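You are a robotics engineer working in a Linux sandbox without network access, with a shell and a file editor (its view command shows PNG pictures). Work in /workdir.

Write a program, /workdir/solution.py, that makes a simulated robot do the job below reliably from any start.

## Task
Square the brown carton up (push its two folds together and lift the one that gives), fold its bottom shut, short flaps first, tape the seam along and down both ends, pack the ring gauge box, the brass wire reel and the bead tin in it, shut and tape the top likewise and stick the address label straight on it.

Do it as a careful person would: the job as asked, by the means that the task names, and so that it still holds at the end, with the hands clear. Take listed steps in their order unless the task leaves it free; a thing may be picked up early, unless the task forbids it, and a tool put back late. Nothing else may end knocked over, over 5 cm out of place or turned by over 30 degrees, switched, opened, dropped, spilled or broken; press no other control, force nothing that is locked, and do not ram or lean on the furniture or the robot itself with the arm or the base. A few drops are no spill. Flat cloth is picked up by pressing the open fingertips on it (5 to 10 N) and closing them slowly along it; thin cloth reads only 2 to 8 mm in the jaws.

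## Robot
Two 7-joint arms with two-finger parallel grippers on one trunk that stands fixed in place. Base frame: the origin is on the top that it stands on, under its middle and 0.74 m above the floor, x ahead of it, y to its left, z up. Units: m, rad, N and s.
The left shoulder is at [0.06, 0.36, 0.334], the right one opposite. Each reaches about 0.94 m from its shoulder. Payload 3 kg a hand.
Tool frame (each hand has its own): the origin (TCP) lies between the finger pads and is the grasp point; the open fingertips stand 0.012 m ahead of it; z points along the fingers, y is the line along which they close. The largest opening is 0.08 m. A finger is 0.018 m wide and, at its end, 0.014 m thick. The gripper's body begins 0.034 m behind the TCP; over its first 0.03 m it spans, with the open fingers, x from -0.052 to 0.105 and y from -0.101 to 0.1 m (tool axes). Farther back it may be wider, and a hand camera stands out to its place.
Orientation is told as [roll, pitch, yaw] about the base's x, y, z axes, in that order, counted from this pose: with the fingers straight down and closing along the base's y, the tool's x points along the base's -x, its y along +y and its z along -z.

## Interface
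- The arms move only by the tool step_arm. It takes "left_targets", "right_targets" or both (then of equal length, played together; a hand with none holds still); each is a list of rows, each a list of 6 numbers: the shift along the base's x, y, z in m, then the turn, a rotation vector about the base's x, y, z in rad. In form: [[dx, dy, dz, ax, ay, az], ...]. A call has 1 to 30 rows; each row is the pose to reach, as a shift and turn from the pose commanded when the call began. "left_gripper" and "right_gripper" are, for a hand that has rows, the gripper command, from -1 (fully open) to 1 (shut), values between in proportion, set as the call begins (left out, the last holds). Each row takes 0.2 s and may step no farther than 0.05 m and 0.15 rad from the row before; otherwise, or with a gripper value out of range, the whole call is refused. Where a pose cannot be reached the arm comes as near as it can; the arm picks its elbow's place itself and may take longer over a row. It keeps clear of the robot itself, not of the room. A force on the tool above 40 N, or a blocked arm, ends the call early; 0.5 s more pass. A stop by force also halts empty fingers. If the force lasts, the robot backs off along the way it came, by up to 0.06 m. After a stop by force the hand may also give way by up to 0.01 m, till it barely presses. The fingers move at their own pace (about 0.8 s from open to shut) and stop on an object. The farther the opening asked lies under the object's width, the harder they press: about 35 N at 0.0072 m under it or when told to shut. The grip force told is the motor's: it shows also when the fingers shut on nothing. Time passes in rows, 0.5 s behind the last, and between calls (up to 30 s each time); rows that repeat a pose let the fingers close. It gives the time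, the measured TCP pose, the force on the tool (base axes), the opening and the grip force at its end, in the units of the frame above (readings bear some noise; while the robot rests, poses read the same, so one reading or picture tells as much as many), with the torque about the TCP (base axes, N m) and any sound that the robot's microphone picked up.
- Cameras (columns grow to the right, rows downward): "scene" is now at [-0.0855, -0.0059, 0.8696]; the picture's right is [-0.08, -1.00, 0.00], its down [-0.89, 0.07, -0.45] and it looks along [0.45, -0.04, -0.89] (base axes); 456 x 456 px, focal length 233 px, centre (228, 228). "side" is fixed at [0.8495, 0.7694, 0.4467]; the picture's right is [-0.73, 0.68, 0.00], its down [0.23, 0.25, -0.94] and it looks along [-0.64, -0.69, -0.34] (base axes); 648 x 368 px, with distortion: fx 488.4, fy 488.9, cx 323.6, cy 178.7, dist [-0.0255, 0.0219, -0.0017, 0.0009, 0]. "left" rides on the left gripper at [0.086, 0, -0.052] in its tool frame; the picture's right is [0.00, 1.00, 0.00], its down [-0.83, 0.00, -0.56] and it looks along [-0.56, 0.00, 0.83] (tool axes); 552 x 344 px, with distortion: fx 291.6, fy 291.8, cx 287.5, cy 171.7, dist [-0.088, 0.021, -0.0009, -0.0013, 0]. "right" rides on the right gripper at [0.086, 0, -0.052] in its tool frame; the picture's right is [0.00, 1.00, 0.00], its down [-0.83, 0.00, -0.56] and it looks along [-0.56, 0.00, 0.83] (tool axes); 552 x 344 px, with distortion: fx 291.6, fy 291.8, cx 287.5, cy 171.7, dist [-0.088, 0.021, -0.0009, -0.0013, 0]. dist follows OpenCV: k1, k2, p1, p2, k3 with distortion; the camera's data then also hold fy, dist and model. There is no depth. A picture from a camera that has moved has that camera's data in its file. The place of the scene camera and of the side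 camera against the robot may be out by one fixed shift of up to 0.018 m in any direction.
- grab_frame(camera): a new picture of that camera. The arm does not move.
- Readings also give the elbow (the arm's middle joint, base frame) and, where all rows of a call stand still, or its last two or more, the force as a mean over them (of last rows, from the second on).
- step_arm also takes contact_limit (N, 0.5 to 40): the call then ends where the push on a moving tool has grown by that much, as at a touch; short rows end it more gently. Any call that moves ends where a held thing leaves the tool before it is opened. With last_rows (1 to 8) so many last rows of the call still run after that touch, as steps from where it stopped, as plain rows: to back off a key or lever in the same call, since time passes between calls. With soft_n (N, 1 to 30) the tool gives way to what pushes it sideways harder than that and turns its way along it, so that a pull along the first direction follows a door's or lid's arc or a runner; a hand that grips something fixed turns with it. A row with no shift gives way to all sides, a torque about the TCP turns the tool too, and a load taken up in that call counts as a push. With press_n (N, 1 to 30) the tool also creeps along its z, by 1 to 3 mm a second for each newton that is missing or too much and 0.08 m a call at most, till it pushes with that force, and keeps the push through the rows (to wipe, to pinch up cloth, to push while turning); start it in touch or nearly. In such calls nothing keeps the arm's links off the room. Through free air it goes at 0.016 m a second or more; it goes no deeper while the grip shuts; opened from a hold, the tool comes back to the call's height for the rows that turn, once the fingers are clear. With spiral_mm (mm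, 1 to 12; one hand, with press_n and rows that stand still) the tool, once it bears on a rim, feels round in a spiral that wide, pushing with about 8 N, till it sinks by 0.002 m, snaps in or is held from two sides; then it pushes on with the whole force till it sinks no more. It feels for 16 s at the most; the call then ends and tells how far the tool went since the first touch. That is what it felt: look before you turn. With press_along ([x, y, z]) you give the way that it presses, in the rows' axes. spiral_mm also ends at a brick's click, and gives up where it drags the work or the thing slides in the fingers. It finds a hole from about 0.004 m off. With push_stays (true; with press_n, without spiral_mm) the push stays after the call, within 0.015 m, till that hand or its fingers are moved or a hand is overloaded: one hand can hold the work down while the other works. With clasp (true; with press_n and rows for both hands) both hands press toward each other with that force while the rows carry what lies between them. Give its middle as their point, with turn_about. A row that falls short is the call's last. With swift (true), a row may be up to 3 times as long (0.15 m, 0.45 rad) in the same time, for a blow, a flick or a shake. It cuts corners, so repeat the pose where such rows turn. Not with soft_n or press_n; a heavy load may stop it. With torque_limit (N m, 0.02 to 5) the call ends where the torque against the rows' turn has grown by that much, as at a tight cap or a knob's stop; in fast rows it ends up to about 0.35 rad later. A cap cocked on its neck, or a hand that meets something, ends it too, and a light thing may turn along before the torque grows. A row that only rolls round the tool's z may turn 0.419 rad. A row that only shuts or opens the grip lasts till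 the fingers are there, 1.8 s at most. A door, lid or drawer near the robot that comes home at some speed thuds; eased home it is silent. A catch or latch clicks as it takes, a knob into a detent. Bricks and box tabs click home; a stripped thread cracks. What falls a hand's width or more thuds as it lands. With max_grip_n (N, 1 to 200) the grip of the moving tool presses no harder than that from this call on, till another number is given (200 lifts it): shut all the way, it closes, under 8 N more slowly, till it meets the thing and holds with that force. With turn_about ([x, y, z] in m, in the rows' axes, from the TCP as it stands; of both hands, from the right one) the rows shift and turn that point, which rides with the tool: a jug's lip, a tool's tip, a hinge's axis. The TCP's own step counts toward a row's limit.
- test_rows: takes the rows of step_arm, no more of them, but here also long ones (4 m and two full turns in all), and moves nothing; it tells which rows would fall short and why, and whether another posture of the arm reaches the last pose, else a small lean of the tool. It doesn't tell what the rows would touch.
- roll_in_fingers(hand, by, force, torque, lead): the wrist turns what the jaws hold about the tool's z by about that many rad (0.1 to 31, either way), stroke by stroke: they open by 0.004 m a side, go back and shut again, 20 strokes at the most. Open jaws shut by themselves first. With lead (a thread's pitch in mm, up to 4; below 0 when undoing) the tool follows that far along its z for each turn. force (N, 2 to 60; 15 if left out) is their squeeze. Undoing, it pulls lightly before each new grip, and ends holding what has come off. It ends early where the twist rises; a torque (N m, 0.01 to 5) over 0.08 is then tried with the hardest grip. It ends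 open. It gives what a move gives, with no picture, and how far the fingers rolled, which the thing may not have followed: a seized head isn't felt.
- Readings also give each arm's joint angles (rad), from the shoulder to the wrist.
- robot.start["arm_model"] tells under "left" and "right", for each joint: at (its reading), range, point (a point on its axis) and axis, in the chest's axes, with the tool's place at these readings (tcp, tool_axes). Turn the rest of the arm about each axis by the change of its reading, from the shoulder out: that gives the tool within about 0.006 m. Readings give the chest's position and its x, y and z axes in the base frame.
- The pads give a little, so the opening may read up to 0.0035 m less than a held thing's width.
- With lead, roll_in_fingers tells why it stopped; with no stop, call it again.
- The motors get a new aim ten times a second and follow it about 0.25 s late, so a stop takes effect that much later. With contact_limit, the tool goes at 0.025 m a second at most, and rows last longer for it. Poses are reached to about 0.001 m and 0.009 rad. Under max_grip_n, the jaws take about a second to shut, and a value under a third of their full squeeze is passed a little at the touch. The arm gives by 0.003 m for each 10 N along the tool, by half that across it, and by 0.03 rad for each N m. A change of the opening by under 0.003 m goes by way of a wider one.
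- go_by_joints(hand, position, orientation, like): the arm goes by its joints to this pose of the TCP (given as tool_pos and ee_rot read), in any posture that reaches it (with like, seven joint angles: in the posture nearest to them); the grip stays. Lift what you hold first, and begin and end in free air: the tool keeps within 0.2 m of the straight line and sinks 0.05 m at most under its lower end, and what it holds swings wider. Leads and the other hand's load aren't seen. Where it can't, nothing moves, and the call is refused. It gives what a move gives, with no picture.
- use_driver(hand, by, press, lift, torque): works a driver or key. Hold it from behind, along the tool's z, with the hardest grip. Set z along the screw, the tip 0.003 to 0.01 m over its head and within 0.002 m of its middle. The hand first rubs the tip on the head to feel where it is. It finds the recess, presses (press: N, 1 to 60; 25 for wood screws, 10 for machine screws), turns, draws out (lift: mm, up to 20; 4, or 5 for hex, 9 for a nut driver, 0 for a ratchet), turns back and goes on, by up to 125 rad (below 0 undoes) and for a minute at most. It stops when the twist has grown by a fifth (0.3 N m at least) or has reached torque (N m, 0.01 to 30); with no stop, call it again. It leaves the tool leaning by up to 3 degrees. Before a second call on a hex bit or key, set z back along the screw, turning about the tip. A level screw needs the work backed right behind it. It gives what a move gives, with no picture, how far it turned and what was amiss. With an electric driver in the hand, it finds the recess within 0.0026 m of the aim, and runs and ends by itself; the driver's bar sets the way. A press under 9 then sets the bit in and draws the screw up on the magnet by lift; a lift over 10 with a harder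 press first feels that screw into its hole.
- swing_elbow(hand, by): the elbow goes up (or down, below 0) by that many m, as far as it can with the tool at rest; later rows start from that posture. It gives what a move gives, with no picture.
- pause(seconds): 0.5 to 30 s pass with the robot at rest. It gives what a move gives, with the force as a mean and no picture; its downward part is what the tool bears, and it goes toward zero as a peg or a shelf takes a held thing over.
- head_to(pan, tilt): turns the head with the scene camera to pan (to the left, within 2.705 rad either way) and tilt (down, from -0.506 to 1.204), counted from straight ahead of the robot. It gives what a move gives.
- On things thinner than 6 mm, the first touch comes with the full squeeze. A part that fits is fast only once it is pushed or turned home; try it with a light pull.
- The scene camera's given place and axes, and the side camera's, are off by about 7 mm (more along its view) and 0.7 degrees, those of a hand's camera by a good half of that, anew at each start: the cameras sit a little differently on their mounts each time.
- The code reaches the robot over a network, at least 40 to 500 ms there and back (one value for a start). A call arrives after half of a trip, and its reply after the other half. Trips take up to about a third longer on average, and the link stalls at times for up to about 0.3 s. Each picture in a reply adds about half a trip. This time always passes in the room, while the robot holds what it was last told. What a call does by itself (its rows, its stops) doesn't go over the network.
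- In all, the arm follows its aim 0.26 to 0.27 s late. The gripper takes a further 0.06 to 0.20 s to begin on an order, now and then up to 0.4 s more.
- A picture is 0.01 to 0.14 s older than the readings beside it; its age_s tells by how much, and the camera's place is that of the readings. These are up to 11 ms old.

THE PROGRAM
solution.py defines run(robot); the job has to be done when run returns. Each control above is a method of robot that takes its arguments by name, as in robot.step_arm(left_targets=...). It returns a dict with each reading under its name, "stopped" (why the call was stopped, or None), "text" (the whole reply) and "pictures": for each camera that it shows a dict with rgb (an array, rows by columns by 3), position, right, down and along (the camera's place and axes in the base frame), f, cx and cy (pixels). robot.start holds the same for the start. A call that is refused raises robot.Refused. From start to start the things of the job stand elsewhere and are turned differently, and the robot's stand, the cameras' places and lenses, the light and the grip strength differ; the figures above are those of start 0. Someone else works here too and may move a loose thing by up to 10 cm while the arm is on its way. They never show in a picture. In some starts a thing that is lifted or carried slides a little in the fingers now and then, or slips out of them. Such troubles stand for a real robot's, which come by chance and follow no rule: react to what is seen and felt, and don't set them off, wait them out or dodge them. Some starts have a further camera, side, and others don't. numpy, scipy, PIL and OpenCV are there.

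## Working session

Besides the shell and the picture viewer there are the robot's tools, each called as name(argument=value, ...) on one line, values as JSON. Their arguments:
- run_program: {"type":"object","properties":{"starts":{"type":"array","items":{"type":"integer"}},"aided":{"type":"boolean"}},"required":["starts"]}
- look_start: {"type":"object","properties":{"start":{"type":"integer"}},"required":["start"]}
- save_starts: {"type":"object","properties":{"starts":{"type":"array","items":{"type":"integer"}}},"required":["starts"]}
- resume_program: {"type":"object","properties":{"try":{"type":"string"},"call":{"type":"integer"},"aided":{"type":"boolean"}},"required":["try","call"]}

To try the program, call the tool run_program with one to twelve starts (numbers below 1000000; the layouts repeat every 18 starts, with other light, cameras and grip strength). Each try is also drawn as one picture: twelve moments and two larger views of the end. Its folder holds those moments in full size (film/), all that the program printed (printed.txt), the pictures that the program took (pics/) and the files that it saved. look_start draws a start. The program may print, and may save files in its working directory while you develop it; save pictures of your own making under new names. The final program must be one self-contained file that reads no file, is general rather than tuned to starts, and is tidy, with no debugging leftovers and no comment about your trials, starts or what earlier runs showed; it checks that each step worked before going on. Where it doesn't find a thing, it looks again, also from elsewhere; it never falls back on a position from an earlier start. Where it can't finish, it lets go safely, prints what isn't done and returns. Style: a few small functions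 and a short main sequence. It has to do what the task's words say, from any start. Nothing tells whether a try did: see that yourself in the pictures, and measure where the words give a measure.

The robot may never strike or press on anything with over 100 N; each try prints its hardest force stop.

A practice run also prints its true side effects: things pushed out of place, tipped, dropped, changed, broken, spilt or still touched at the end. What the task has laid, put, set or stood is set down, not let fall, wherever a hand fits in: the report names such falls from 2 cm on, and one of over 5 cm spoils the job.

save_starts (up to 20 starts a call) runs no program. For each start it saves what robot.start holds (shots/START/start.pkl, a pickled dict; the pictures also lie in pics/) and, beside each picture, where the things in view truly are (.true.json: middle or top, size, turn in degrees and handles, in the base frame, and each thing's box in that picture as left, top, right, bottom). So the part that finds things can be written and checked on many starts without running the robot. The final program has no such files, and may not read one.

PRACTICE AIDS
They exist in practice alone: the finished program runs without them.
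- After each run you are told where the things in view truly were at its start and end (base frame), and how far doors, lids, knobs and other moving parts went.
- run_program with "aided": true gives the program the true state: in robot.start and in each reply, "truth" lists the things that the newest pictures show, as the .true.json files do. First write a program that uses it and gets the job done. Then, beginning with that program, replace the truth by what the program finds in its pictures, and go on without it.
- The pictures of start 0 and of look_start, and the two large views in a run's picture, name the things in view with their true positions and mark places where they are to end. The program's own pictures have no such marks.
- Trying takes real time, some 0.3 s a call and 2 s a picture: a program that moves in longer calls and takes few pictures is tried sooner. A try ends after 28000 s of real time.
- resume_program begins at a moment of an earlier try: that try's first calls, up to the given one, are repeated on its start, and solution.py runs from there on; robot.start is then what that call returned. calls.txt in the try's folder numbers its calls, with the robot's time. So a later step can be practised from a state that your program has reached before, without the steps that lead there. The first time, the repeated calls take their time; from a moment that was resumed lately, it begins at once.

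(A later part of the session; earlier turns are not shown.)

```bash
cd /workdir; cat src/10_core.py src/20_sight.py
```

```text
"""Squares a flat carton up, shuts and tapes its bottom, packs it, shuts and tapes its top and labels it.

Poses are 4 x 4 matrices in the base frame; lengths are in m and angles in degrees.
"""
import cv2
import numpy as np
from scipy.spatial.transform import Rotation

LONG, WIDE, WALL, FLAP, CARD = 0.21, 0.15, 0.101, 0.075, 0.004
FLAP_TIP = WALL / 2 + FLAP
X, Y, Z = np.eye(3)
DOWN = np.diag([-1.0, 1.0, -1.0, 1.0])
SIDE = {'left': 1, 'right': -1}
SHOULDER = {'left': np.array([0.06, 0.36, 0.334]), 'right': np.array([0.06, -0.36, 0.334])}
ITEMS = {'ring gauge box': (0.085, 0.045, 0.03), 'bead tin': (0.047, 0.047, 0.028), 'brass wire reel': (0.05, 0.05, 0.026)}
OPEN = 0.08
PARK_JOINTS = [-0.06, -0.38, 0.06, 2.48, 0.02, 1.05, -0.02]


class Trouble(Exception):
    """A step did not work."""


def require(condition, message):
    if not condition:
        raise Trouble(message)


# ---------------------------------------------------------------- geometry

def sin(angle):
    return np.sin(np.radians(angle))


def cos(angle):
    return np.cos(np.radians(angle))


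def at(x=0.0, y=0.0, z=0.0):
    pose = np.eye(4)
    pose[:3, 3] = x, y, z
    return pose


def spin(vector):
    """The turn by a rotation vector given in degrees."""
    pose = np.eye(4)
    pose[:3, :3] = Rotation.from_rotvec(np.radians(vector)).as_matrix()
    return pose


def rx(angle):
    return spin(angle * X)


def ry(angle):
    return spin(angle * Y)


def rz(angle):
    return spin(angle * Z)


def inv(pose):
    return np.linalg.inv(pose)


def place(pose):
    return pose[:3, 3]


def heading(pose):
    return np.degrees(np.arctan2(pose[1, 0], pose[0, 0]))


def apart(a, b):
    """Distance and angle between two poses."""
    turn = Rotation.from_matrix(a[:3, :3].T @ b[:3, :3]).magnitude()
    return np.linalg.norm(place(a) - place(b)), np.degrees(turn)


def tool(x=0.0, y=0.0, z=0.0, roll=0, pitch=0, yaw=0):
    """Fingers down, twisted by yaw, then leaned with the wrist toward +x (pitch) and toward -y (roll)."""
    return at(x, y, z) @ rx(roll) @ ry(pitch) @ rz(yaw) @ DOWN


def raised(pose, height):
    return at(z=height) @ pose


def backed(pose, distance):
    return pose @ at(z=-distance)


def touching(point, normal, turn, opening=0.0):
    """The tool pose, turned as given, whose fingertips touch a plane at that point."""
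    side = np.clip(-6 * turn[:3, :3].T @ normal, -1, 1)
    return at(*point) @ turn @ at(-0.009 * side[0], -(0.014 + opening / 2) * side[1], -0.012)


def unwound(hand, pose):
    """Place, lean and twist of a tool pose; the twist is counted within the range of that hand's wrist."""
    axis = np.cross(-Z, pose[:3, 2])
    lean = axis / max(np.linalg.norm(axis), 1e-9) * np.degrees(np.arccos(np.clip(-pose[2, 2], -1, 1)))
    middle = -70 * SIDE[hand]
    twist = (heading(spin(-lean) @ pose @ DOWN) - middle + 180) % 360 - 180 + middle
    return np.r_[place(pose), lean, twist]


def wound(vector):
    return at(*vector[:3]) @ spin(vector[3:6]) @ rz(vector[6]) @ DOWN


# ---------------------------------------------------------------- the robot

class Rig:
    """The robot, moved by absolute poses."""

    def __init__(self, robot):
        self.robot = robot
        self.state = robot.start
        self.correction = dict.fromkeys(SIDE, np.eye(4))
        self.things = {}

    def call(self, control, **arguments):
        self.state = getattr(self.robot, control)(**arguments)

    def pose(self, hand):
        turn = Rotation.from_euler('xyz', self.state[hand + '_ee_rot']).as_rotvec()
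        return at(*self.state[hand + '_tool_pos']) @ spin(np.degrees(turn)) @ DOWN

    def force(self, hand):
        return np.array(self.state[hand + '_contact_force'])

    def opening(self, hand):
        return self.state[hand + '_opening']

    def aim(self, hand):
        """The commanded pose: the measured one without what the arm gives under its load."""
        pose, force = self.pose(hand), self.force(hand)
        give = 0.00015 * (force + pose[:3, 2] * (force @ pose[:3, 2]))
        return at(*-give) @ pose

    def rows(self, paths, step, swing):
        """One call's rows toward the waypoints; those that it reaches are taken off the paths."""
        start = {hand: self.aim(hand) for hand in paths}
        last = {hand: unwound(hand, start[hand]) for hand in paths}
        rows = {hand: [] for hand in paths}
        count = 0
        while all(paths.values()):
            way = {hand: 0 * last[hand] if path[0] is None else unwound(hand, path[0]) - last[hand]
                   for hand, path in paths.items()}
            parts = 1 + int(max(max(np.linalg.norm(w[:3]) / step, (np.linalg.norm(w[3:6]) + abs(w[6])) / swing)
                                for w in way.values()))
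            for _ in range(parts):
                ahead = {hand: wound(last[hand] + way[hand] / parts) for hand in paths}
                if count == 30 or any(apart(ahead[hand], start[hand])[1] > 160 for hand in paths):
                    return rows, last
                count += 1
                for hand in paths:
                    last[hand] = last[hand] + way[hand] / parts
                    turn = Rotation.from_matrix(ahead[hand][:3, :3] @ start[hand][:3, :3].T).as_rotvec()
                    rows[hand].append(np.r_[place(ahead[hand]) - place(start[hand]), turn].tolist())
            for path in paths.values():
                path.pop(0)
        return rows, last

    def move(self, left=None, right=None, grip=None, step=0.04, swing=7.5, **options):
        """Moves the hands through their waypoints (None holds still for a row); False if a touch ended it."""
        paths = {hand: list(path) for hand, path in (('left', left), ('right', right)) if path is not None}
        longest = max(map(len, paths.values()))
        for path in paths.values():
            path += [None] * (longest - len(path))
        if grip is not None:
            openings = grip if isinstance(grip, dict) else dict.fromkeys(paths, grip)
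            options.update({hand + '_gripper': 1 - 2 * opening / OPEN for hand, opening in openings.items()})
        while all(paths.values()):
            rows, ends = self.rows(paths, step, swing)
            self.call('step_arm', **{hand + '_targets': rows[hand] for hand in rows}, **options)
            if self.state['stopped']:
                require('as was asked' in self.state['stopped'], 'a move was ' + self.state['stopped'])
                return False
            for hand in paths:
                distance, angle = apart(self.pose(hand), wound(ends[hand]))
                require('press_n' in options or (distance < 0.012 and angle < 5), f'the {hand} hand fell short')
        return True

    def go(self, hand, *path, **options):
        return self.move(**{hand: path}, **options)

    def grip(self, hand, opening, **options):
        self.go(hand, *[None] * 5, grip=opening, **options)
        return self.opening(hand)

    def posture(self, hand, pose, joints):
        """Goes to a pose nearby in the arm's posture nearest to these joint angles, in stages if need be."""
        angles = Rotation.from_matrix((pose @ DOWN)[:3, :3]).as_euler('xyz')
        start = np.array(self.state[hand + '_joint angles'])
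        for part in (1, 0.3, 0.5, 0.75, 1):
            try:
                self.call('go_by_joints', hand=hand, position=place(pose).tolist(), orientation=angles.tolist(),
                          like=(start + part * (joints - start)).tolist())
            except self.robot.Refused:
                continue
            if part == 1:
                return
        self.go(hand, pose)

    def park(self, *hands):
        poses = {hand: tool(0.48, 0.36 * SIDE[hand], 0.33) for hand in hands}
        self.move(**{hand: [pose] for hand, pose in poses.items()}, grip=OPEN)
        for hand in hands:
            if np.abs(np.subtract(self.state[hand + '_joint angles'], PARK_JOINTS)).max() > 0.25:
                self.posture(hand, poses[hand], PARK_JOINTS)

    def view(self, hand):
        return View(self.robot.grab_frame(camera=hand)['pictures'][hand], self.correction[hand])


# ---------------------------------------------------------------- sight
# A thing is found by laying a model of its edges and colours over the pictures of the hand cameras.

CAMERA = at(0.086, 0, -0.052) @ ry(-34.2) @ rz(90)

# Ranges of log(red / green), log(green / blue) and log(green), counted from the table's colour.
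COLOURS = {
    'wood': ((-0.06, 0.05), (-0.06, 0.2), (-0.45, 0.3)),
    'card': ((0.015, 0.22), (-0.18, 0.2), (-1.8, -0.15)),
    'tape': ((0.12, 0.6), (0.06, 1.2), (-1.5, 0.1)),
    'red': ((0.5, 3), (-0.7, -0.1), (-3, 0)),
    'teal': ((-3, -0.3), (-0.65, -0.3), (-1.5, 0.5)),
    'yellow': ((-0.1, 0.15), (0.15, 2), (-0.6, 0.5)),
    'cream': ((-0.16, 0), (-0.32, 0.05), (-0.6, 0.4)),
    'white': ((-0.25, -0.05), (-0.6, -0.3), (-0.1, 1)),
    'grey': ((-0.28, -0.08), (-0.6, -0.3), (-0.75, -0.1)),
    'dark': ((-0.4, -0.03), (-0.8, -0.25), (-4, -0.55)),
}


def viewpoint(target, distance, roll=0, pitch=0, yaw=0):
    """The tool pose whose camera looks at the target from that far, leaned and twisted as in tool()."""
    return tool(*target, roll, pitch, yaw) @ at(z=-distance) @ rz(90) @ inv(CAMERA)


class View:
    """An undistorted picture, with its camera's pose, its colours and its edges."""

    def __init__(self, picture, correction):
        self.pose = np.eye(4)
        self.pose[:3] = np.column_stack([picture[key] for key in ('right', 'down', 'along', 'position')])
        self.pose = self.pose @ correction
        self.lens = np.array([[picture['f'], 0, picture['cx']], [0, picture.get('fy', picture['f']), picture['cy']], [0, 0, 1]])
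        rgb = cv2.undistort(picture['rgb'], self.lens, np.array(picture.get('dist', [0.0] * 5)))
        rgb = cv2.GaussianBlur(rgb.astype(np.float32), (0, 0), 0.8)
        tone = np.log(rgb + 6) @ np.float32([[1, 0, 0], [-1, 1, 1], [0, -1, 0]])
        warm = tone[(cv2.inRange(tone, (0, 0.33, 0), (0.3, 0.85, 9)) > 0) & (rgb[..., 0] < 245)]
        require(len(warm) > 500, 'the table is not in the picture')
        wooden = warm @ [-1, 1, 0.5]
        table = np.median(warm[wooden > np.percentile(wooden, 60)], axis=0)
        self.tone = tone - table
        mixed = rgb @ np.float32([[2, 0, 0], [-2, 2, 1], [0, -2, 0]]) / np.exp(table[2])
        slope = cv2.Sobel(mixed, -1, 1, 0) + 1j * cv2.Sobel(mixed, -1, 0, 1)
        size = np.sqrt((np.abs(slope) ** 2).sum(axis=2)) + 1e-6
        twice = (slope ** 2).sum(axis=2) / size / (1.4 * cv2.GaussianBlur(size, (0, 0), 2.5) + 0.2)
        self.maps = {('edges', 0): np.dstack([twice.real, twice.imag]).astype(np.float32)}

    def map(self, name, blur):
        if (name, 0) not in self.maps:
            low, high = np.float32(COLOURS[name]).T
            inside = np.minimum(self.tone - low, high - self.tone) / np.float32([0.04, 0.08, 0.2])
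            self.maps[name, 0] = np.clip(0.5 + inside, 0, 1).prod(axis=2)
        if (name, blur) not in self.maps:
            self.maps[name, blur] = cv2.GaussianBlur(self.maps[name, 0], (0, 0), blur)
        return self.maps[name, blur]

    def pixels(self, poses, points):
        seen = np.float32(self.lens @ inv(self.pose)[:3] @ poses) @ np.float32(np.c_[points, np.ones(len(points))].T)
        depth = np.maximum(seen[:, 2], 0.01)
        return seen[:, 0] / depth, seen[:, 1] / depth

    def match(self, poses, part, blur):
        """For each pose, how much of a model's part the picture shows, from 0 to 1."""
        name, _, points = part
        u, v = self.pixels(poses, points[:, :3])
        found = cv2.remap(self.map(name, blur), u, v, cv2.INTER_LINEAR)
        if name == 'edges':
            du, dv = np.subtract(self.pixels(poses, points[:, :3] + 0.003 * points[:, 3:]), (u, v))
            found = (found[..., 0] * (dv * dv - du * du) - found[..., 1] * 2 * du * dv) / (du * du + dv * dv + 1e-9)
        return found.mean(axis=1)


def rectangle(length, width, frame=np.eye(4)):
    return [place(frame @ at(x * length / 2, y * width / 2)) for x, y in ((1, 1), (-1, 1), (-1, -1), (1, -1), (1, 1))]


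def circle(radius, frame=np.eye(4)):
    return [place(frame @ rz(angle) @ at(radius)) for angle in range(0, 361, 15)]


def edges(*lines, spacing=0.012, weight=1.5):
    """The part of a model that is made of edges along these polylines."""
    points = []
    for start, end in (pair for line in lines for pair in zip(np.array(line), np.array(line)[1:])):
        length = np.linalg.norm(end - start)
        count = max(1, round(length / spacing))
        points += [np.r_[start + (end - start) * (k + 0.5) / count, (end - start) / length] for k in range(count)]
    return 'edges', weight, np.array(points)


def patch(colour, *outlines, sizes=(0.3, 0.6, 0.85), weight=1.0):
    """The part of a model that has this colour: its outlines, shrunk or grown to these sizes."""
    rings = [np.mean(line[1:], axis=0) * (1 - size) + size * np.array(line) for line in outlines for size in sizes]
    around = sum(np.linalg.norm(np.diff(ring, axis=0), axis=1).sum() for ring in rings)
    return colour, weight, edges(*rings, spacing=around / 80)[2]


def fit(views, model, guess, reach, tries=20000):
    """The pose within reach (x, y, z, turn, shear) of the guess that suits the views best, and how well (up to 1)."""
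    def poses(steps):
        x, y, z, turn, shear = steps.T
        none = 0 * x
        moves = [[cos(turn + shear), -sin(turn), none, x], [sin(turn + shear), cos(turn), none, y],
                 [none, none, none + 1, z], [none, none, none, none + 1]]
        return guess @ middle @ np.moveaxis(moves, 2, 0) @ inv(middle)

    points = np.vstack([part[2][:, :3] for part in model])
    middle, radius = at(*points.mean(axis=0)), np.hypot(*points.std(axis=0)[:2])
    pixel = np.linalg.norm(place(guess @ middle) - place(views[0].pose)) / views[0].lens[0, 0]
    stride = pixel * np.array([1, 1, 1, 57 / radius, 57 / radius])
    random, reach = np.random.default_rng(0), np.array(reach)
    steps = random.uniform(-1, 1, (tries, 5)) * reach
    for blur, kept in zip(np.geomspace(min(9, radius / pixel / 4), 0.7, 11), (200, 150, 100, 70, 50, 30, 20, 10, 5, 3, 1)):
        trial = poses(steps)
        scores = sum(part[1] * view.match(trial, part, round(blur, 1)) for part in model for view in views)
        best = steps[np.argsort(-scores)[:kept]]
        noise = random.normal(size=(800, 5)) * random.uniform(0.1, 1, (800, 1)) * stride * blur ** 1.3
        steps = np.clip(np.r_[best, best[random.integers(kept, size=800)] + noise], -reach, reach)
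    return poses(best)[0], scores.max() / len(views) / sum(max(part[1], 0) for part in model)
```

```bash
cd /workdir; cat src/25_things.py src/30_square.py
```

```text
def finger_model():
    """The dark pads of the open fingers, in the camera's frame."""
    pad = [(0, 0.0375, 0.0066), (0.009, 0.0387, 0.0093), (0.009, 0.0492, 0.0095), (0.009, 0.0493, -0.0055),
           (-0.009, 0.0486, -0.0054), (-0.009, 0.0404, -0.0052)]
    pads = [[place(inv(CAMERA) @ at(x, side * y, z)) for x, y, z in pad + pad[:1]] for side in (1, -1)]
    return [edges(*[line[:-1] for line in pads], spacing=0.002), patch('dark', *pads, weight=0.3), patch('white', *pads, weight=-0.3)]


def edge_model():
    def line(x):
        return [(x, -0.4, 0), (x, 0.4, 0)]
    return [edges(line(0)), ('wood', 0.5, edges(line(-0.008), line(-0.03))[2]),
            ('wood', -1, edges(line(0.008), line(0.03))[2])]


def flat_model():
    outline = rectangle(2 * FLAP_TIP, LONG + WIDE, at(0, (LONG + WIDE) / 2, 0.009))
    creases = [[(x, 0, 0.011), (x, LONG + WIDE, 0.011)] for x in (-WALL / 2, WALL / 2)]
    slots = [[(-FLAP_TIP, WIDE, 0.011), (FLAP_TIP, WIDE, 0.011)]]
    return [edges(outline), edges(*creases, *slots, weight=1), patch('card', outline, sizes=(0.3, 0.6, 0.8, 0.95))]


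def standing_model(rim, front, others):
    """The carton with its front flap and its other upper flaps folded in by these angles."""
    x, y, foot = WIDE / 2 + CARD / 2, LONG / 2 + CARD / 2, rim - WALL
    corners = [[(a * x, b * y, max(foot - FLAP, 0)), (a * x, b * y, rim)] for a in (1, -1) for b in (1, -1)]
    if others == 90:
        faces = [rectangle(WIDE + 0.002, LONG, at(z=rim + 0.001))]
    else:
        faces = [rectangle(FLAP, LONG - CARD, rz(turn) @ at(x, 0, rim) @ ry(-90 - angle) @ at(FLAP / 2))
                 for turn, angle in ((0, front), (180, others))]
        faces += [rectangle(FLAP, WIDE - CARD, rz(turn) @ at(y, 0, rim - CARD) @ ry(-90 - others) @ at(FLAP / 2)) for turn in (90, -90)]
    rims = faces if others == 90 else [face[3:] for face in faces]
    return [edges(*rims), edges(*corners, weight=0.5), patch('card', *faces, sizes=(0.5, 0.9), weight=0.7)]


def gun_model():
    roll, handle = at(0.105, -0.0534, 0.027), rectangle(0.129, 0.021, at(0.229, -0.026, 0.014))
    return [edges(circle(0.054, roll), circle(0.037, roll), handle, spacing=0.008), patch('red', circle(0.037, roll), weight=0.5),
            patch('red', handle), patch('tape', circle(0.045, roll), sizes=(1,), weight=0.5)]


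def tray_model():
    outline = rectangle(0.18, 0.18)
    return [edges(outline), patch('grey', outline, sizes=(0.75, 0.85)), patch('wood', outline, sizes=(1.2,), weight=0.3)]


def item_model(name):
    length, width, height = ITEMS[name]
    top = at(z=height / 2)
    if name == 'ring gauge box':
        outline = rectangle(length, width, top)
        return [edges(outline, spacing=0.005), patch('yellow', outline, weight=0.5), patch('grey', outline, weight=-0.7),
                patch('card', outline, weight=-0.5), patch('wood', outline, sizes=(1.25,), weight=-0.3)]
    outline = circle(width / 2, top)
    if name == 'bead tin':
        return [edges(outline), patch('teal', outline)]
    return [edges(outline, circle(0.0155, top)), patch('cream', outline, sizes=(0.45,), weight=0.5),
            patch('dark', outline, sizes=(0.85,), weight=0.5)]


def label_model(in_feeder):
    outline = rectangle(0.114, 0.076, at(z=0.002))
    feeder = rectangle(0.108, 0.118, at(-0.03))[:4]
    label = [edges(outline, spacing=0.006), patch('white', outline, sizes=(0.5, 0.93))]
    return label + [edges(feeder, weight=1), patch('dark', feeder, sizes=(0.85,), weight=0.5)] * in_feeder


# Each thing's model, and the height of its frame above the table.
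MODELS = {'flat carton': (flat_model(), 0), 'tape gun': (gun_model(), 0.029), 'address label': (label_model(True), 0.075),
          'tray': (tray_model(), 0.012), **{name: (item_model(name), 0.004 + ITEMS[name][2] / 2) for name in ITEMS}}
FOUND = 0.4


def middle_of(name):
    return at(*np.vstack([part[2][:, :2] for part in MODELS[name][0]]).mean(axis=0))


def over(target, distance, hand):
    """A viewpoint above the target, leaned where the target lies near the robot."""
    pitch = np.clip(np.degrees(np.arctan2(0.28 - target[0], distance)), 10, 35)
    return viewpoint(target, distance, pitch=pitch, roll=-10 * SIDE[hand] * (abs(target[1]) > 0.45))


def best_place(view, name):
    """Where in the whole view a thing is most likely, and how well it fits there."""
    model, height = MODELS[name]
    target = place(view.pose @ at(z=(height - view.pose[2, 3]) / view.pose[2, 2]))
    return fit([view], model, at(*target) @ inv(middle_of(name)), (0.25, 0.38, 0, 180, 0))


def search(rig, hand, name):
    """Looks for a thing from one place after another."""
    for x, y in ((0.25, 0.15), (0.1, 0.1), (0.15, 0.55), (0.45, 0.3), (0.3, -0.1)):
        rig.go(hand, over((x, y * SIDE[hand], 0), 0.45, hand))
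        pose, score = best_place(rig.view(hand), name)
        if score > FOUND + 0.05:
            rig.things[name] = pose
            return pose
    raise Trouble(f'the {name} is not to be seen')


def glance(rig, view, name, reach=0.13):
    """Brings the known place of a thing up to date; False if the view does not show it near there."""
    pose, score = fit([view], MODELS[name][0], rig.things[name], (reach, reach, 0, 700 * reach, 0))
    if score > FOUND:
        rig.things[name] = pose
    return score > FOUND


def look_at(rig, hand, name, distance):
    """Looks at a thing from above; searches for it if it is not where it was."""
    for _ in range(2):
        if name in rig.things:
            rig.go(hand, over(place(rig.things[name] @ middle_of(name)), distance, hand), grip=OPEN)
            if glance(rig, rig.view(hand), name):
                return rig.things[name]
        search(rig, hand, name)
    return rig.things[name]


def survey(rig):
    """Sets the hand cameras right by the fingers in their pictures, and finds the things and the table's edge."""
    rig.move(*[[viewpoint((0.22, 0.27 * side, 0), 0.5, pitch=15)] for side in (1, -1)], grip=OPEN)
    for hand in SIDE:
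        view = rig.view(hand)
        fingers, _ = fit([view], finger_model(), view.pose, (0.01, 0.012, 0.018, 1.2, 0), 3000)
        rig.correction[hand] = rig.correction[hand] @ inv(fingers) @ view.pose
    views = [rig.view(hand) for hand in SIDE]
    for name in ('flat carton', 'tape gun', 'address label', 'tray'):
        pose, score = max((best_place(view, name) for view in views), key=lambda found: found[1])
        if score > FOUND:
            rig.things[name] = pose
    edge, score = fit(views, edge_model(), at(0.38), (0.2, 0, 0, 50, 0), 3000)
    require(score > 0.3, "the table's edge is not to be seen")
    rig.edge = edge[0, 3]
    rig.spot = at(min(0.31, rig.edge - 0.089), 0.135) @ rz(-12)


# ---------------------------------------------------------------- squaring up
# The frame of the flat carton lies on its right fold, with x toward the bottom flaps and y toward the left fold.

def drag_to_edge(rig):
    """Slides the flat carton under two fingertips until its bottom flaps stand over the table's edge."""
    goal = at(max(rig.edge - 0.113, 0.258), 0.035) @ rz(-8)
    press = tool(0, 0.14, 0.023, yaw=90)
    for _ in range(5):
        flat = look_at(rig, 'left', 'flat carton', 0.4)
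        distance, angle = apart(flat, goal)
        if distance < 0.008 and angle < 2.5:
            return flat
        rig.move(left=[tool(0.48, 0.4, 0.33)], right=[raised(flat @ press, 0.12), raised(flat @ press, 0.02)], grip=OPEN)
        rig.go('right', flat @ press, step=0.005)
        rig.go('right', *[None] * 6, goal @ press, step=0.012, swing=3, press_n=8)
        rig.go('right', raised(goal @ press, 0.12), tool(0.45, -0.15, 0.3, yaw=45))
        rig.things['flat carton'] = goal
    raise Trouble('the flat carton does not slide to the edge')


def at_left_fold(flat, shear, above=0.002):
    """The left fingers against the left fold of a carton opened by that angle."""
    lever = WIDE if shear < 90 else 0.127
    across = LONG + lever * cos(shear) + CARD * sin(shear) + 0.014
    return flat @ tool(0, across, max(0.0168, WIDE * sin(shear) + above), pitch=27)


def squeeze(rig, flat):
    """Pushes the two folds together and lifts the left one; gives the carton's frame as the fingers felt it."""
    stop = tool(0, -0.009, 0.0143, yaw=90)
    left, right = flat @ at(y=0.012) @ at_left_fold(at(), 0), flat @ at(y=-0.012) @ stop
    rig.move([raised(left, 0.12), raised(left, 0.015)], [raised(right, 0.12), raised(right, 0.015)], grip=0)
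    rig.move([left], [right], step=0.004)
    rig.move([None] * 12, [None], clasp=True, press_n=20)
    felt = place(inv(flat) @ (rig.pose('left') + rig.pose('right') - left - right))[1] / 2
    flat = flat @ at(y=felt)
    for shears, force in ((range(2, 15, 2), 20), (range(14, 27, 2), 10)):
        path = [at_left_fold(flat, shear, 0.011) for shear in shears]
        offset = at(*(place(rig.aim('left')) - place(path[0]))[:2])
        rig.move([offset @ pose for pose in path], [None], clasp=True, press_n=force)
    rig.move([at_left_fold(flat, shear, 0.008) for shear in range(29, 51, 3)] + [None] * 15, [flat @ stop])
    rig.go('left', *[at_left_fold(flat, shear) for shear in range(46, 17, -4)])
    return flat


def flap_grip(flat):
    """The right hand, level, at the free edge of the lower long flap."""
    return flat @ at(FLAP_TIP - 0.005, 0.12, CARD / 2) @ rz(-23) @ tool(pitch=90, yaw=90)


def open_fully(rig, flat):
    """Holds the lower flap and pushes the left fold past square, so that the walls spring back to square."""
    grip = flap_grip(flat)
    rig.go('right', flat @ tool(0, -0.02, 0.08, yaw=90), flat @ tool(0.16, -0.02, 0.15, pitch=30, yaw=90),
           raised(backed(grip, 0.04), 0.12), grip=0.02)
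    rig.posture('right', raised(backed(grip, 0.04), 0.08), [0.6, 1.3, -0.1, 1.0, 1.3, 1.9, -0.8])
    rig.go('right', backed(grip, 0.035), step=0.02)
    rig.go('right', grip, step=0.008)
    require(rig.grip('right', 0) > 0.0003, 'the lower flap is not in the fingers')
    rig.go('left', *[at_left_fold(flat, shear) for shear in range(18, 139, 4)], None)
    rig.call('pause', seconds=15)
    rig.go('left', *[at_left_fold(flat, shear) for shear in range(128, 79, -6)])
    rig.go('left', raised(at(y=0.03) @ rig.pose('left'), 0.05), tool(0.48, 0.4, 0.33))


def stand_up(rig, lying, upright, lift):
    """Turns the carton that the right hand holds by a flap from one pose to the other and sets it down."""
    held = inv(lying) @ rig.pose('right')
    start, end = lying @ held, upright @ held
    path = []
    for part in (0, 0.1, 0.2, 0.35, 0.5, 0.75, 1):
        pose = wound(unwound('right', start) * (1 - part) + unwound('right', end) * part)
        pose[2, 3] = lift(90 * part)
        path.append(pose)
    rig.go('right', *path, raised(end, 0.008), step=0.025, swing=5)
    rig.go('right', raised(end, -0.004), step=0.002, contact_limit=3)


def square_up(rig):
    flat = squeeze(rig, drag_to_edge(rig))
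    open_fully(rig, flat)
    upright = rig.spot @ at(WIDE / 2 + CARD, -LONG / 2, FLAP_TIP + 0.0015) @ ry(-90)
    stand_up(rig, flat, upright, lambda turned: 0.03 + 0.246 * sin(turned))
    rig.grip('right', 0.03)
    rig.go('right', backed(rig.pose('right'), 0.06))
    rig.park('left', 'right')
    rig.box = rig.spot
```

```bash
cd /workdir; cat src/40_shut.py src/50_turn.py
```

```text
# ---------------------------------------------------------------- shutting and taping
# The frame of the standing carton lies on the table under its middle, with x forward and y along the seam.
# The rim is the height of the creases of the upper long flaps.

RIM_UPSIDE_DOWN, RIM_UPRIGHT = FLAP + WALL + 0.001, CARD + WALL
ROLLER = 0.012
ON_GUN = tool(0.202, -0.0255, 0, pitch=25)
GUN_UPRIGHT = ry(-90) @ rx(180)


def look_at_carton(rig, rim, front, others):
    """Finds the standing carton, whose front flap and other upper flaps should be folded in by these angles."""
    for distance, pitch in ((0.36, 20), (0.4, 8), (0.42, 30)):
        middle = place(rig.box) + Z * (rim - 0.02)
        rig.move([viewpoint(middle, distance, roll=-30, pitch=pitch + 5)], [viewpoint(middle, distance, roll=35, pitch=pitch - 5)],
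                 grip=OPEN)
        rig.views = [rig.view(hand) for hand in SIDE]
        box, score = fit(rig.views, standing_model(rim, front, others), rig.box, (0.12, 0.12, 0, 35, 8), 6000)
        if score > FOUND:
            rig.box = at(*place(box)) @ rz(heading(box @ rz(90)) - 90)
            return rig.box
    raise Trouble('the carton does not stand as it should')


def on_flap(outward, hinge, angle, lever, turn, opening=0.0):
    """The fingertips against the outside of a flap that is folded in by that angle."""
    along, normal = Z * cos(angle) - outward * sin(angle), outward * cos(angle) + Z * sin(angle)
    return touching(hinge + lever * along + CARD * normal, normal, turn, opening)


def fold_short_flaps(rig, box, rim):
    """Bends both short flaps in at once, past level, since they spring back."""
    def path(side):
        hinge, turn = np.array([-0.017, side * LONG / 2, rim - CARD]), tool(roll=-38 * side, pitch=23)
        arc = [on_flap(side * Y, hinge, angle, 0.035, turn) for angle in (*range(0, 126, 5), *[125] * 8, *range(115, 54, -15))]
        way = [at(0.08, 0.04 * side, 0.06) @ arc[0], at(0.06, 0.03 * side) @ arc[0], at(y=0.02 * side) @ arc[0], *arc, at(0.02, 0.02 * side, 0.06) @ arc[-1], at(0.08, 0.03 * side, 0.09) @ arc[-1]]
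        return [box @ pose for pose in way]
    rig.move(path(1), path(-1), grip=0)


def fold_long_flaps(rig, box, rim, splay):
    """Folds the long flaps down on the short ones; the right hand stays on the seam and holds both."""
    def front(angle):
        pitch = np.interp(angle, [-70, 0], [70, 32])
        rolled = 0.009 * np.clip(6 * cos(angle + pitch), -1, 1)
        return box @ on_flap(X, np.array([WIDE / 2, 0.045, rim]), angle, 0.055 + rolled, tool(pitch=pitch, yaw=180), 0.05)

    def back(angle):
        return box @ on_flap(-X, np.array([-WIDE / 2, -0.07, rim]), angle, 0.06, tool(roll=30, yaw=90), 0.016)

    hold = box @ tool(-0.033, 0, rim + 0.008, pitch=-6)
    start = front(-splay - 14)
    rig.move([at(0.1, 0.12, 0.1) @ rig.pose('left'), at(0.06, 0, 0.08) @ start],
             [raised(rig.pose('right'), 0.03), raised(hold, 0.1)], grip={'left': 0.05, 'right': OPEN})
    rig.posture('left', at(0.06, 0, 0.08) @ start, [-0.7, 0.5, 1.2, 1.9, -0.2, 1.8, -2.6])
    rig.move([at(0.06) @ start, start], [raised(hold, 0.04), hold], step=0.012)
    rig.go('left', *[front(angle) for angle in np.arange(45, -splay - 14, -4)[::-1]])
    rig.go('right', raised(hold, 0.04), box @ tool(-0.035, -0.07, rim + 0.1, pitch=-6), step=0.025)
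    rig.go('right', raised(back(-22), 0.05), grip=0.016)
    rig.posture('right', raised(back(-22), 0.05), [0.8, -0.6, 0.6, 2.8, 1.0, 0.5, -1.0])
    rig.go('left', *[front(angle) for angle in range(48, 89, 4)])
    rig.go('left', *[None] * 8, press_n=22, press_along=[0, 0, -1], push_stays=True)
    seam = box @ touching((0, -0.07, rim + CARD + 0.002), Z, tool(roll=30, yaw=90))
    rig.go('right', *[back(angle) for angle in range(-22, 87, 4)], seam, step=0.01)
    rig.go('right', *[None] * 8, press_n=20, press_along=[0, 0, -1], push_stays=True)
    rig.go('left', at(0.03, 0.03, 0.08) @ rig.pose('left'))


def fetch_gun(rig):
    rig.go('left', tool(0.5, 0.4, 0.36, pitch=20, yaw=-90), grip=OPEN)
    rig.park('left')
    grip = look_at(rig, 'left', 'tape gun', 0.38) @ ON_GUN
    rig.go('left', at(0.08, 0, 0.12) @ grip, backed(grip, 0.04))
    rig.go('left', grip, step=0.015)
    require(0.012 < rig.grip('left', 0) < 0.03, 'the tape gun is not in the fingers')
    rig.go('left', raised(grip, 0.05), at(0.08, 0, 0.2) @ grip, tool(0.52, 0.5, 0.36, pitch=25, yaw=-30),
           tool(0.5, 0.45, 0.36, pitch=25, yaw=-170))


def return_gun(rig):
    grip = rig.things['tape gun'] @ ON_GUN
    rig.go('left', tool(0.5, 0.45, 0.36, pitch=25, yaw=-170), tool(0.52, 0.5, 0.36, pitch=25, yaw=-30),
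           at(0.08, 0, 0.2) @ grip, raised(grip, 0.05), raised(grip, 0.01))
    rig.go('left', raised(grip, -0.005), step=0.002, contact_limit=4)
    rig.grip('left', OPEN)
    rig.go('left', backed(grip, 0.05), at(0.08, 0, 0.2) @ grip)


def tape_seam(rig, box, rim):
    """Rolls the gun up the left end, along the seam and down the right end, and cuts the tape there."""
    top = rim + CARD

    def gun(y, z, lean):
        return box @ at(0, y, z) @ rx(lean) @ GUN_UPRIGHT @ ON_GUN

    def roller():
        return place(inv(box) @ rig.aim('left') @ inv(ON_GUN))[1:]

    def roll(points, toward, force=8, **options):
        along = box[:3, :3] @ toward / np.linalg.norm(toward)
        rig.go('left', *[gun(*point) for point in points], step=0.005, swing=2.5, press_n=force, press_along=along.tolist(), **options)

    def line(start, end):
        return np.linspace(start, end, 12)

    rig.go('left', gun(0.2, top + 0.02, 0))
    rig.posture('left', gun(0.2, top + 0.02, 0), [-1.4, 0.7, 1.8, 2.0, -0.2, 2.4, -2.6])
    rig.go('left', gun(0.16, top - 0.06, -20), gun(0.135, top - 0.06, -20))
    require(not rig.go('left', gun(0.108, top - 0.06, -20), step=0.002, contact_limit=3), 'the roller does not meet the carton')
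    y, z = roller()
    far = y - ROLLER - LONG - 2 * CARD - 0.002
    roll([(y, z, -20)] * 5 + [(y, top - 0.004, -20)], -Y)
    y, z = roller()
    roll([(y + ROLLER * (cos(a) - 1), top + ROLLER * sin(a) - 0.002, -20) for a in range(0, 91, 10)], -Y - Z)
    y, z = roller()
    roll([(0.05, z, -15)] * 4, -Z, 10, push_stays=True)
    hold_back_flap(rig, box, top)
    y, z = roller()
    roll(line((y, z, -15), (-0.03, z, 20)), -Z)
    y, z = roller()
    roll(line((y, z, 20), (far, z, 55)), -Z)
    rig.go('left', *[gun(far - 0.014 * sin(a), top + 0.009 * cos(a), 55) for a in range(0, 121, 20)], step=0.004)
    y, z = roller()
    roll([(y, z, 55)] * 5 + [(y, top - 0.068, 55)], Y)
    y, z = roller()
    roll(line((y, z, 55), (y, z, 25)), Y)
    rig.go('left', gun(-0.16, z, 25), step=0.01)
    rig.go('left', gun(-0.17, top + 0.05, 25), at(0.12) @ gun(-0.1, top + 0.06, 10), at(0.1) @ gun(0.2, top + 0.04, 0))


def hold_back_flap(rig, box, top):
    """Takes the right hand off the seam, out of the gun's way, and holds the carton down by its back flap."""
    hold = box @ touching((-0.06, 0, top + 0.004), Z, tool(pitch=-32))
    rig.go('right', at(0, -0.02, 0.04) @ rig.pose('right'), box @ tool(-0.05, -0.09, top + 0.06),
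           box @ tool(-0.075, -0.07, top + 0.05, pitch=-32), raised(hold, 0.02), hold, grip=OPEN)
    rig.go('right', *[None] * 10, press_n=20, press_along=[0, 0, -1], push_stays=True)


def shut_and_tape(rig, rim, splay):
    box = look_at_carton(rig, rim, -1.12 * splay, 0)
    fold_short_flaps(rig, box, rim)
    fold_long_flaps(rig, box, rim, splay)
    fetch_gun(rig)
    tape_seam(rig, box, rim)
    rig.go('right', raised(rig.pose('right'), 0.06), box @ tool(-0.02, -0.2, rim + 0.12))
    return_gun(rig)
    rig.park('left', 'right')


def shut_bottom(rig):
    shut_and_tape(rig, RIM_UPSIDE_DOWN, 0)


def shut_top(rig):
    shut_and_tape(rig, RIM_UPRIGHT, 68)


# ---------------------------------------------------------------- turning over

def lay_down(rig, box):
    """Clasps the upside-down carton by its ends and lays it on its back wall; gives its frame as it lies."""
    def hands(frame, half_span):
        return [frame @ at(0.058, side * half_span, 0.126) @ ry(110) @ tool(roll=-20 * side, yaw=-90 * side) for side in (1, -1)]

    def move(frames, half_span, **options):
        return rig.move(*zip(*[hands(frame, half_span) for frame in frames]), **options)

    lying = rig.spot @ at(rig.lying_x, 0, WIDE / 2 + CARD) @ ry(-90) @ at(z=-0.126)
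    ahead = box @ at(0.1, 0, 0.04)
    move([box @ at(0.12, 0, 0.14)], 0.17, grip=0.04)
    rig.posture('left', hands(ahead, 0.15)[0], [-0.5, 1.3, 0.7, 1.6, 0.2, 2.3, -0.7])
    rig.posture('right', hands(ahead, 0.15)[1], [0.5, 1.3, 0.0, 1.2, 1.1, 2.5, -0.8])
    move([box @ at(0.06), box], 0.135, step=0.02)
    move([box], 0.126)
    rig.move([None] * 8, [None], clasp=True, press_n=10)
    half_span = np.linalg.norm(place(rig.aim('left')) - place(rig.aim('right'))) / 2
    turning = [rig.spot @ at(rig.lying_x + 0.03, 0, 0.15) @ ry(-angle) @ at(z=-0.126) for angle in (10, 30, 50, 70, 90)]
    move([raised(box, 0.02), *turning, raised(lying, 0.009)], half_span, clasp=True, press_n=10, step=0.02, swing=5)
    move([raised(lying, 0.001)], half_span, step=0.002)
    move([lying], 0.14)
    move([at(0.08, 0, 0.11) @ lying], 0.16)
    return lying


def raise_up(rig, lying):
    """Takes the lying carton by its upper long flap and stands it on its bottom; the right hand keeps its hold."""
    grip = lying @ at(WIDE / 2 + CARD / 2, -0.05, 0.006) @ ry(90) @ rz(-10) @ tool(pitch=90, yaw=90)
    rig.go('right', raised(backed(grip, 0.05), 0.08), grip=0.03)
    rig.posture('right', raised(backed(grip, 0.05), 0.04), [0.5, 1.0, 0.1, 1.2, 0.9, 2.1, -0.85])
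    rig.go('right', backed(grip, 0.04), grip, step=0.015)
    require(rig.grip('right', 0) > 0.0003, 'the upper flap is not in the fingers')
    upright = rig.spot @ at(z=RIM_UPSIDE_DOWN + CARD) @ ry(180)
    stand_up(rig, lying, upright, lambda turned: np.interp(turned, [0, 25, 60, 90], [0.18, 0.255, 0.255, 0.2]))


def splay_front_flap(rig, box):
    """Bends the front flap far out, so that a hand fits into the carton."""
    def inside(angle):
        pitch = np.interp(angle, [-120, -60, 0], [35, 10, 5])
        along, normal = Z * cos(angle) - X * sin(angle), -X * cos(angle) - Z * sin(angle)
        return box @ touching(np.array([WIDE / 2, 0.045, RIM_UPRIGHT]) + 0.058 * along, normal, tool(pitch=pitch, yaw=180), 0.04)

    rig.go('right', *[None] * 8, press_n=15, press_along=[0, 0, -1], push_stays=True)
    rig.go('left', at(0.08, 0.08, 0.12) @ inside(10), raised(inside(10), 0.05), grip=0.04)
    rig.go('left', *[inside(angle) for angle in range(10, -129, -6)], step=0.012)
    rig.call('pause', seconds=8)
    rig.go('left', *[inside(angle) for angle in range(-120, -49, 10)], at(0.04, 0.04, 0.1) @ inside(-50))


def turn_over(rig):
    box = look_at_carton(rig, RIM_UPSIDE_DOWN, 90, 90)
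    rig.park('left', 'right')
    rig.lying_x = min(0.27, rig.edge - 0.062) - rig.spot[0, 3]
    lying = lay_down(rig, box)
    rig.park('left')
    raise_up(rig, lying)
    rig.box = rig.spot
    splay_front_flap(rig, rig.box)
    rig.grip('right', 0.03)
    rig.go('right', backed(rig.pose('right'), 0.06))
    rig.park('left', 'right')
```

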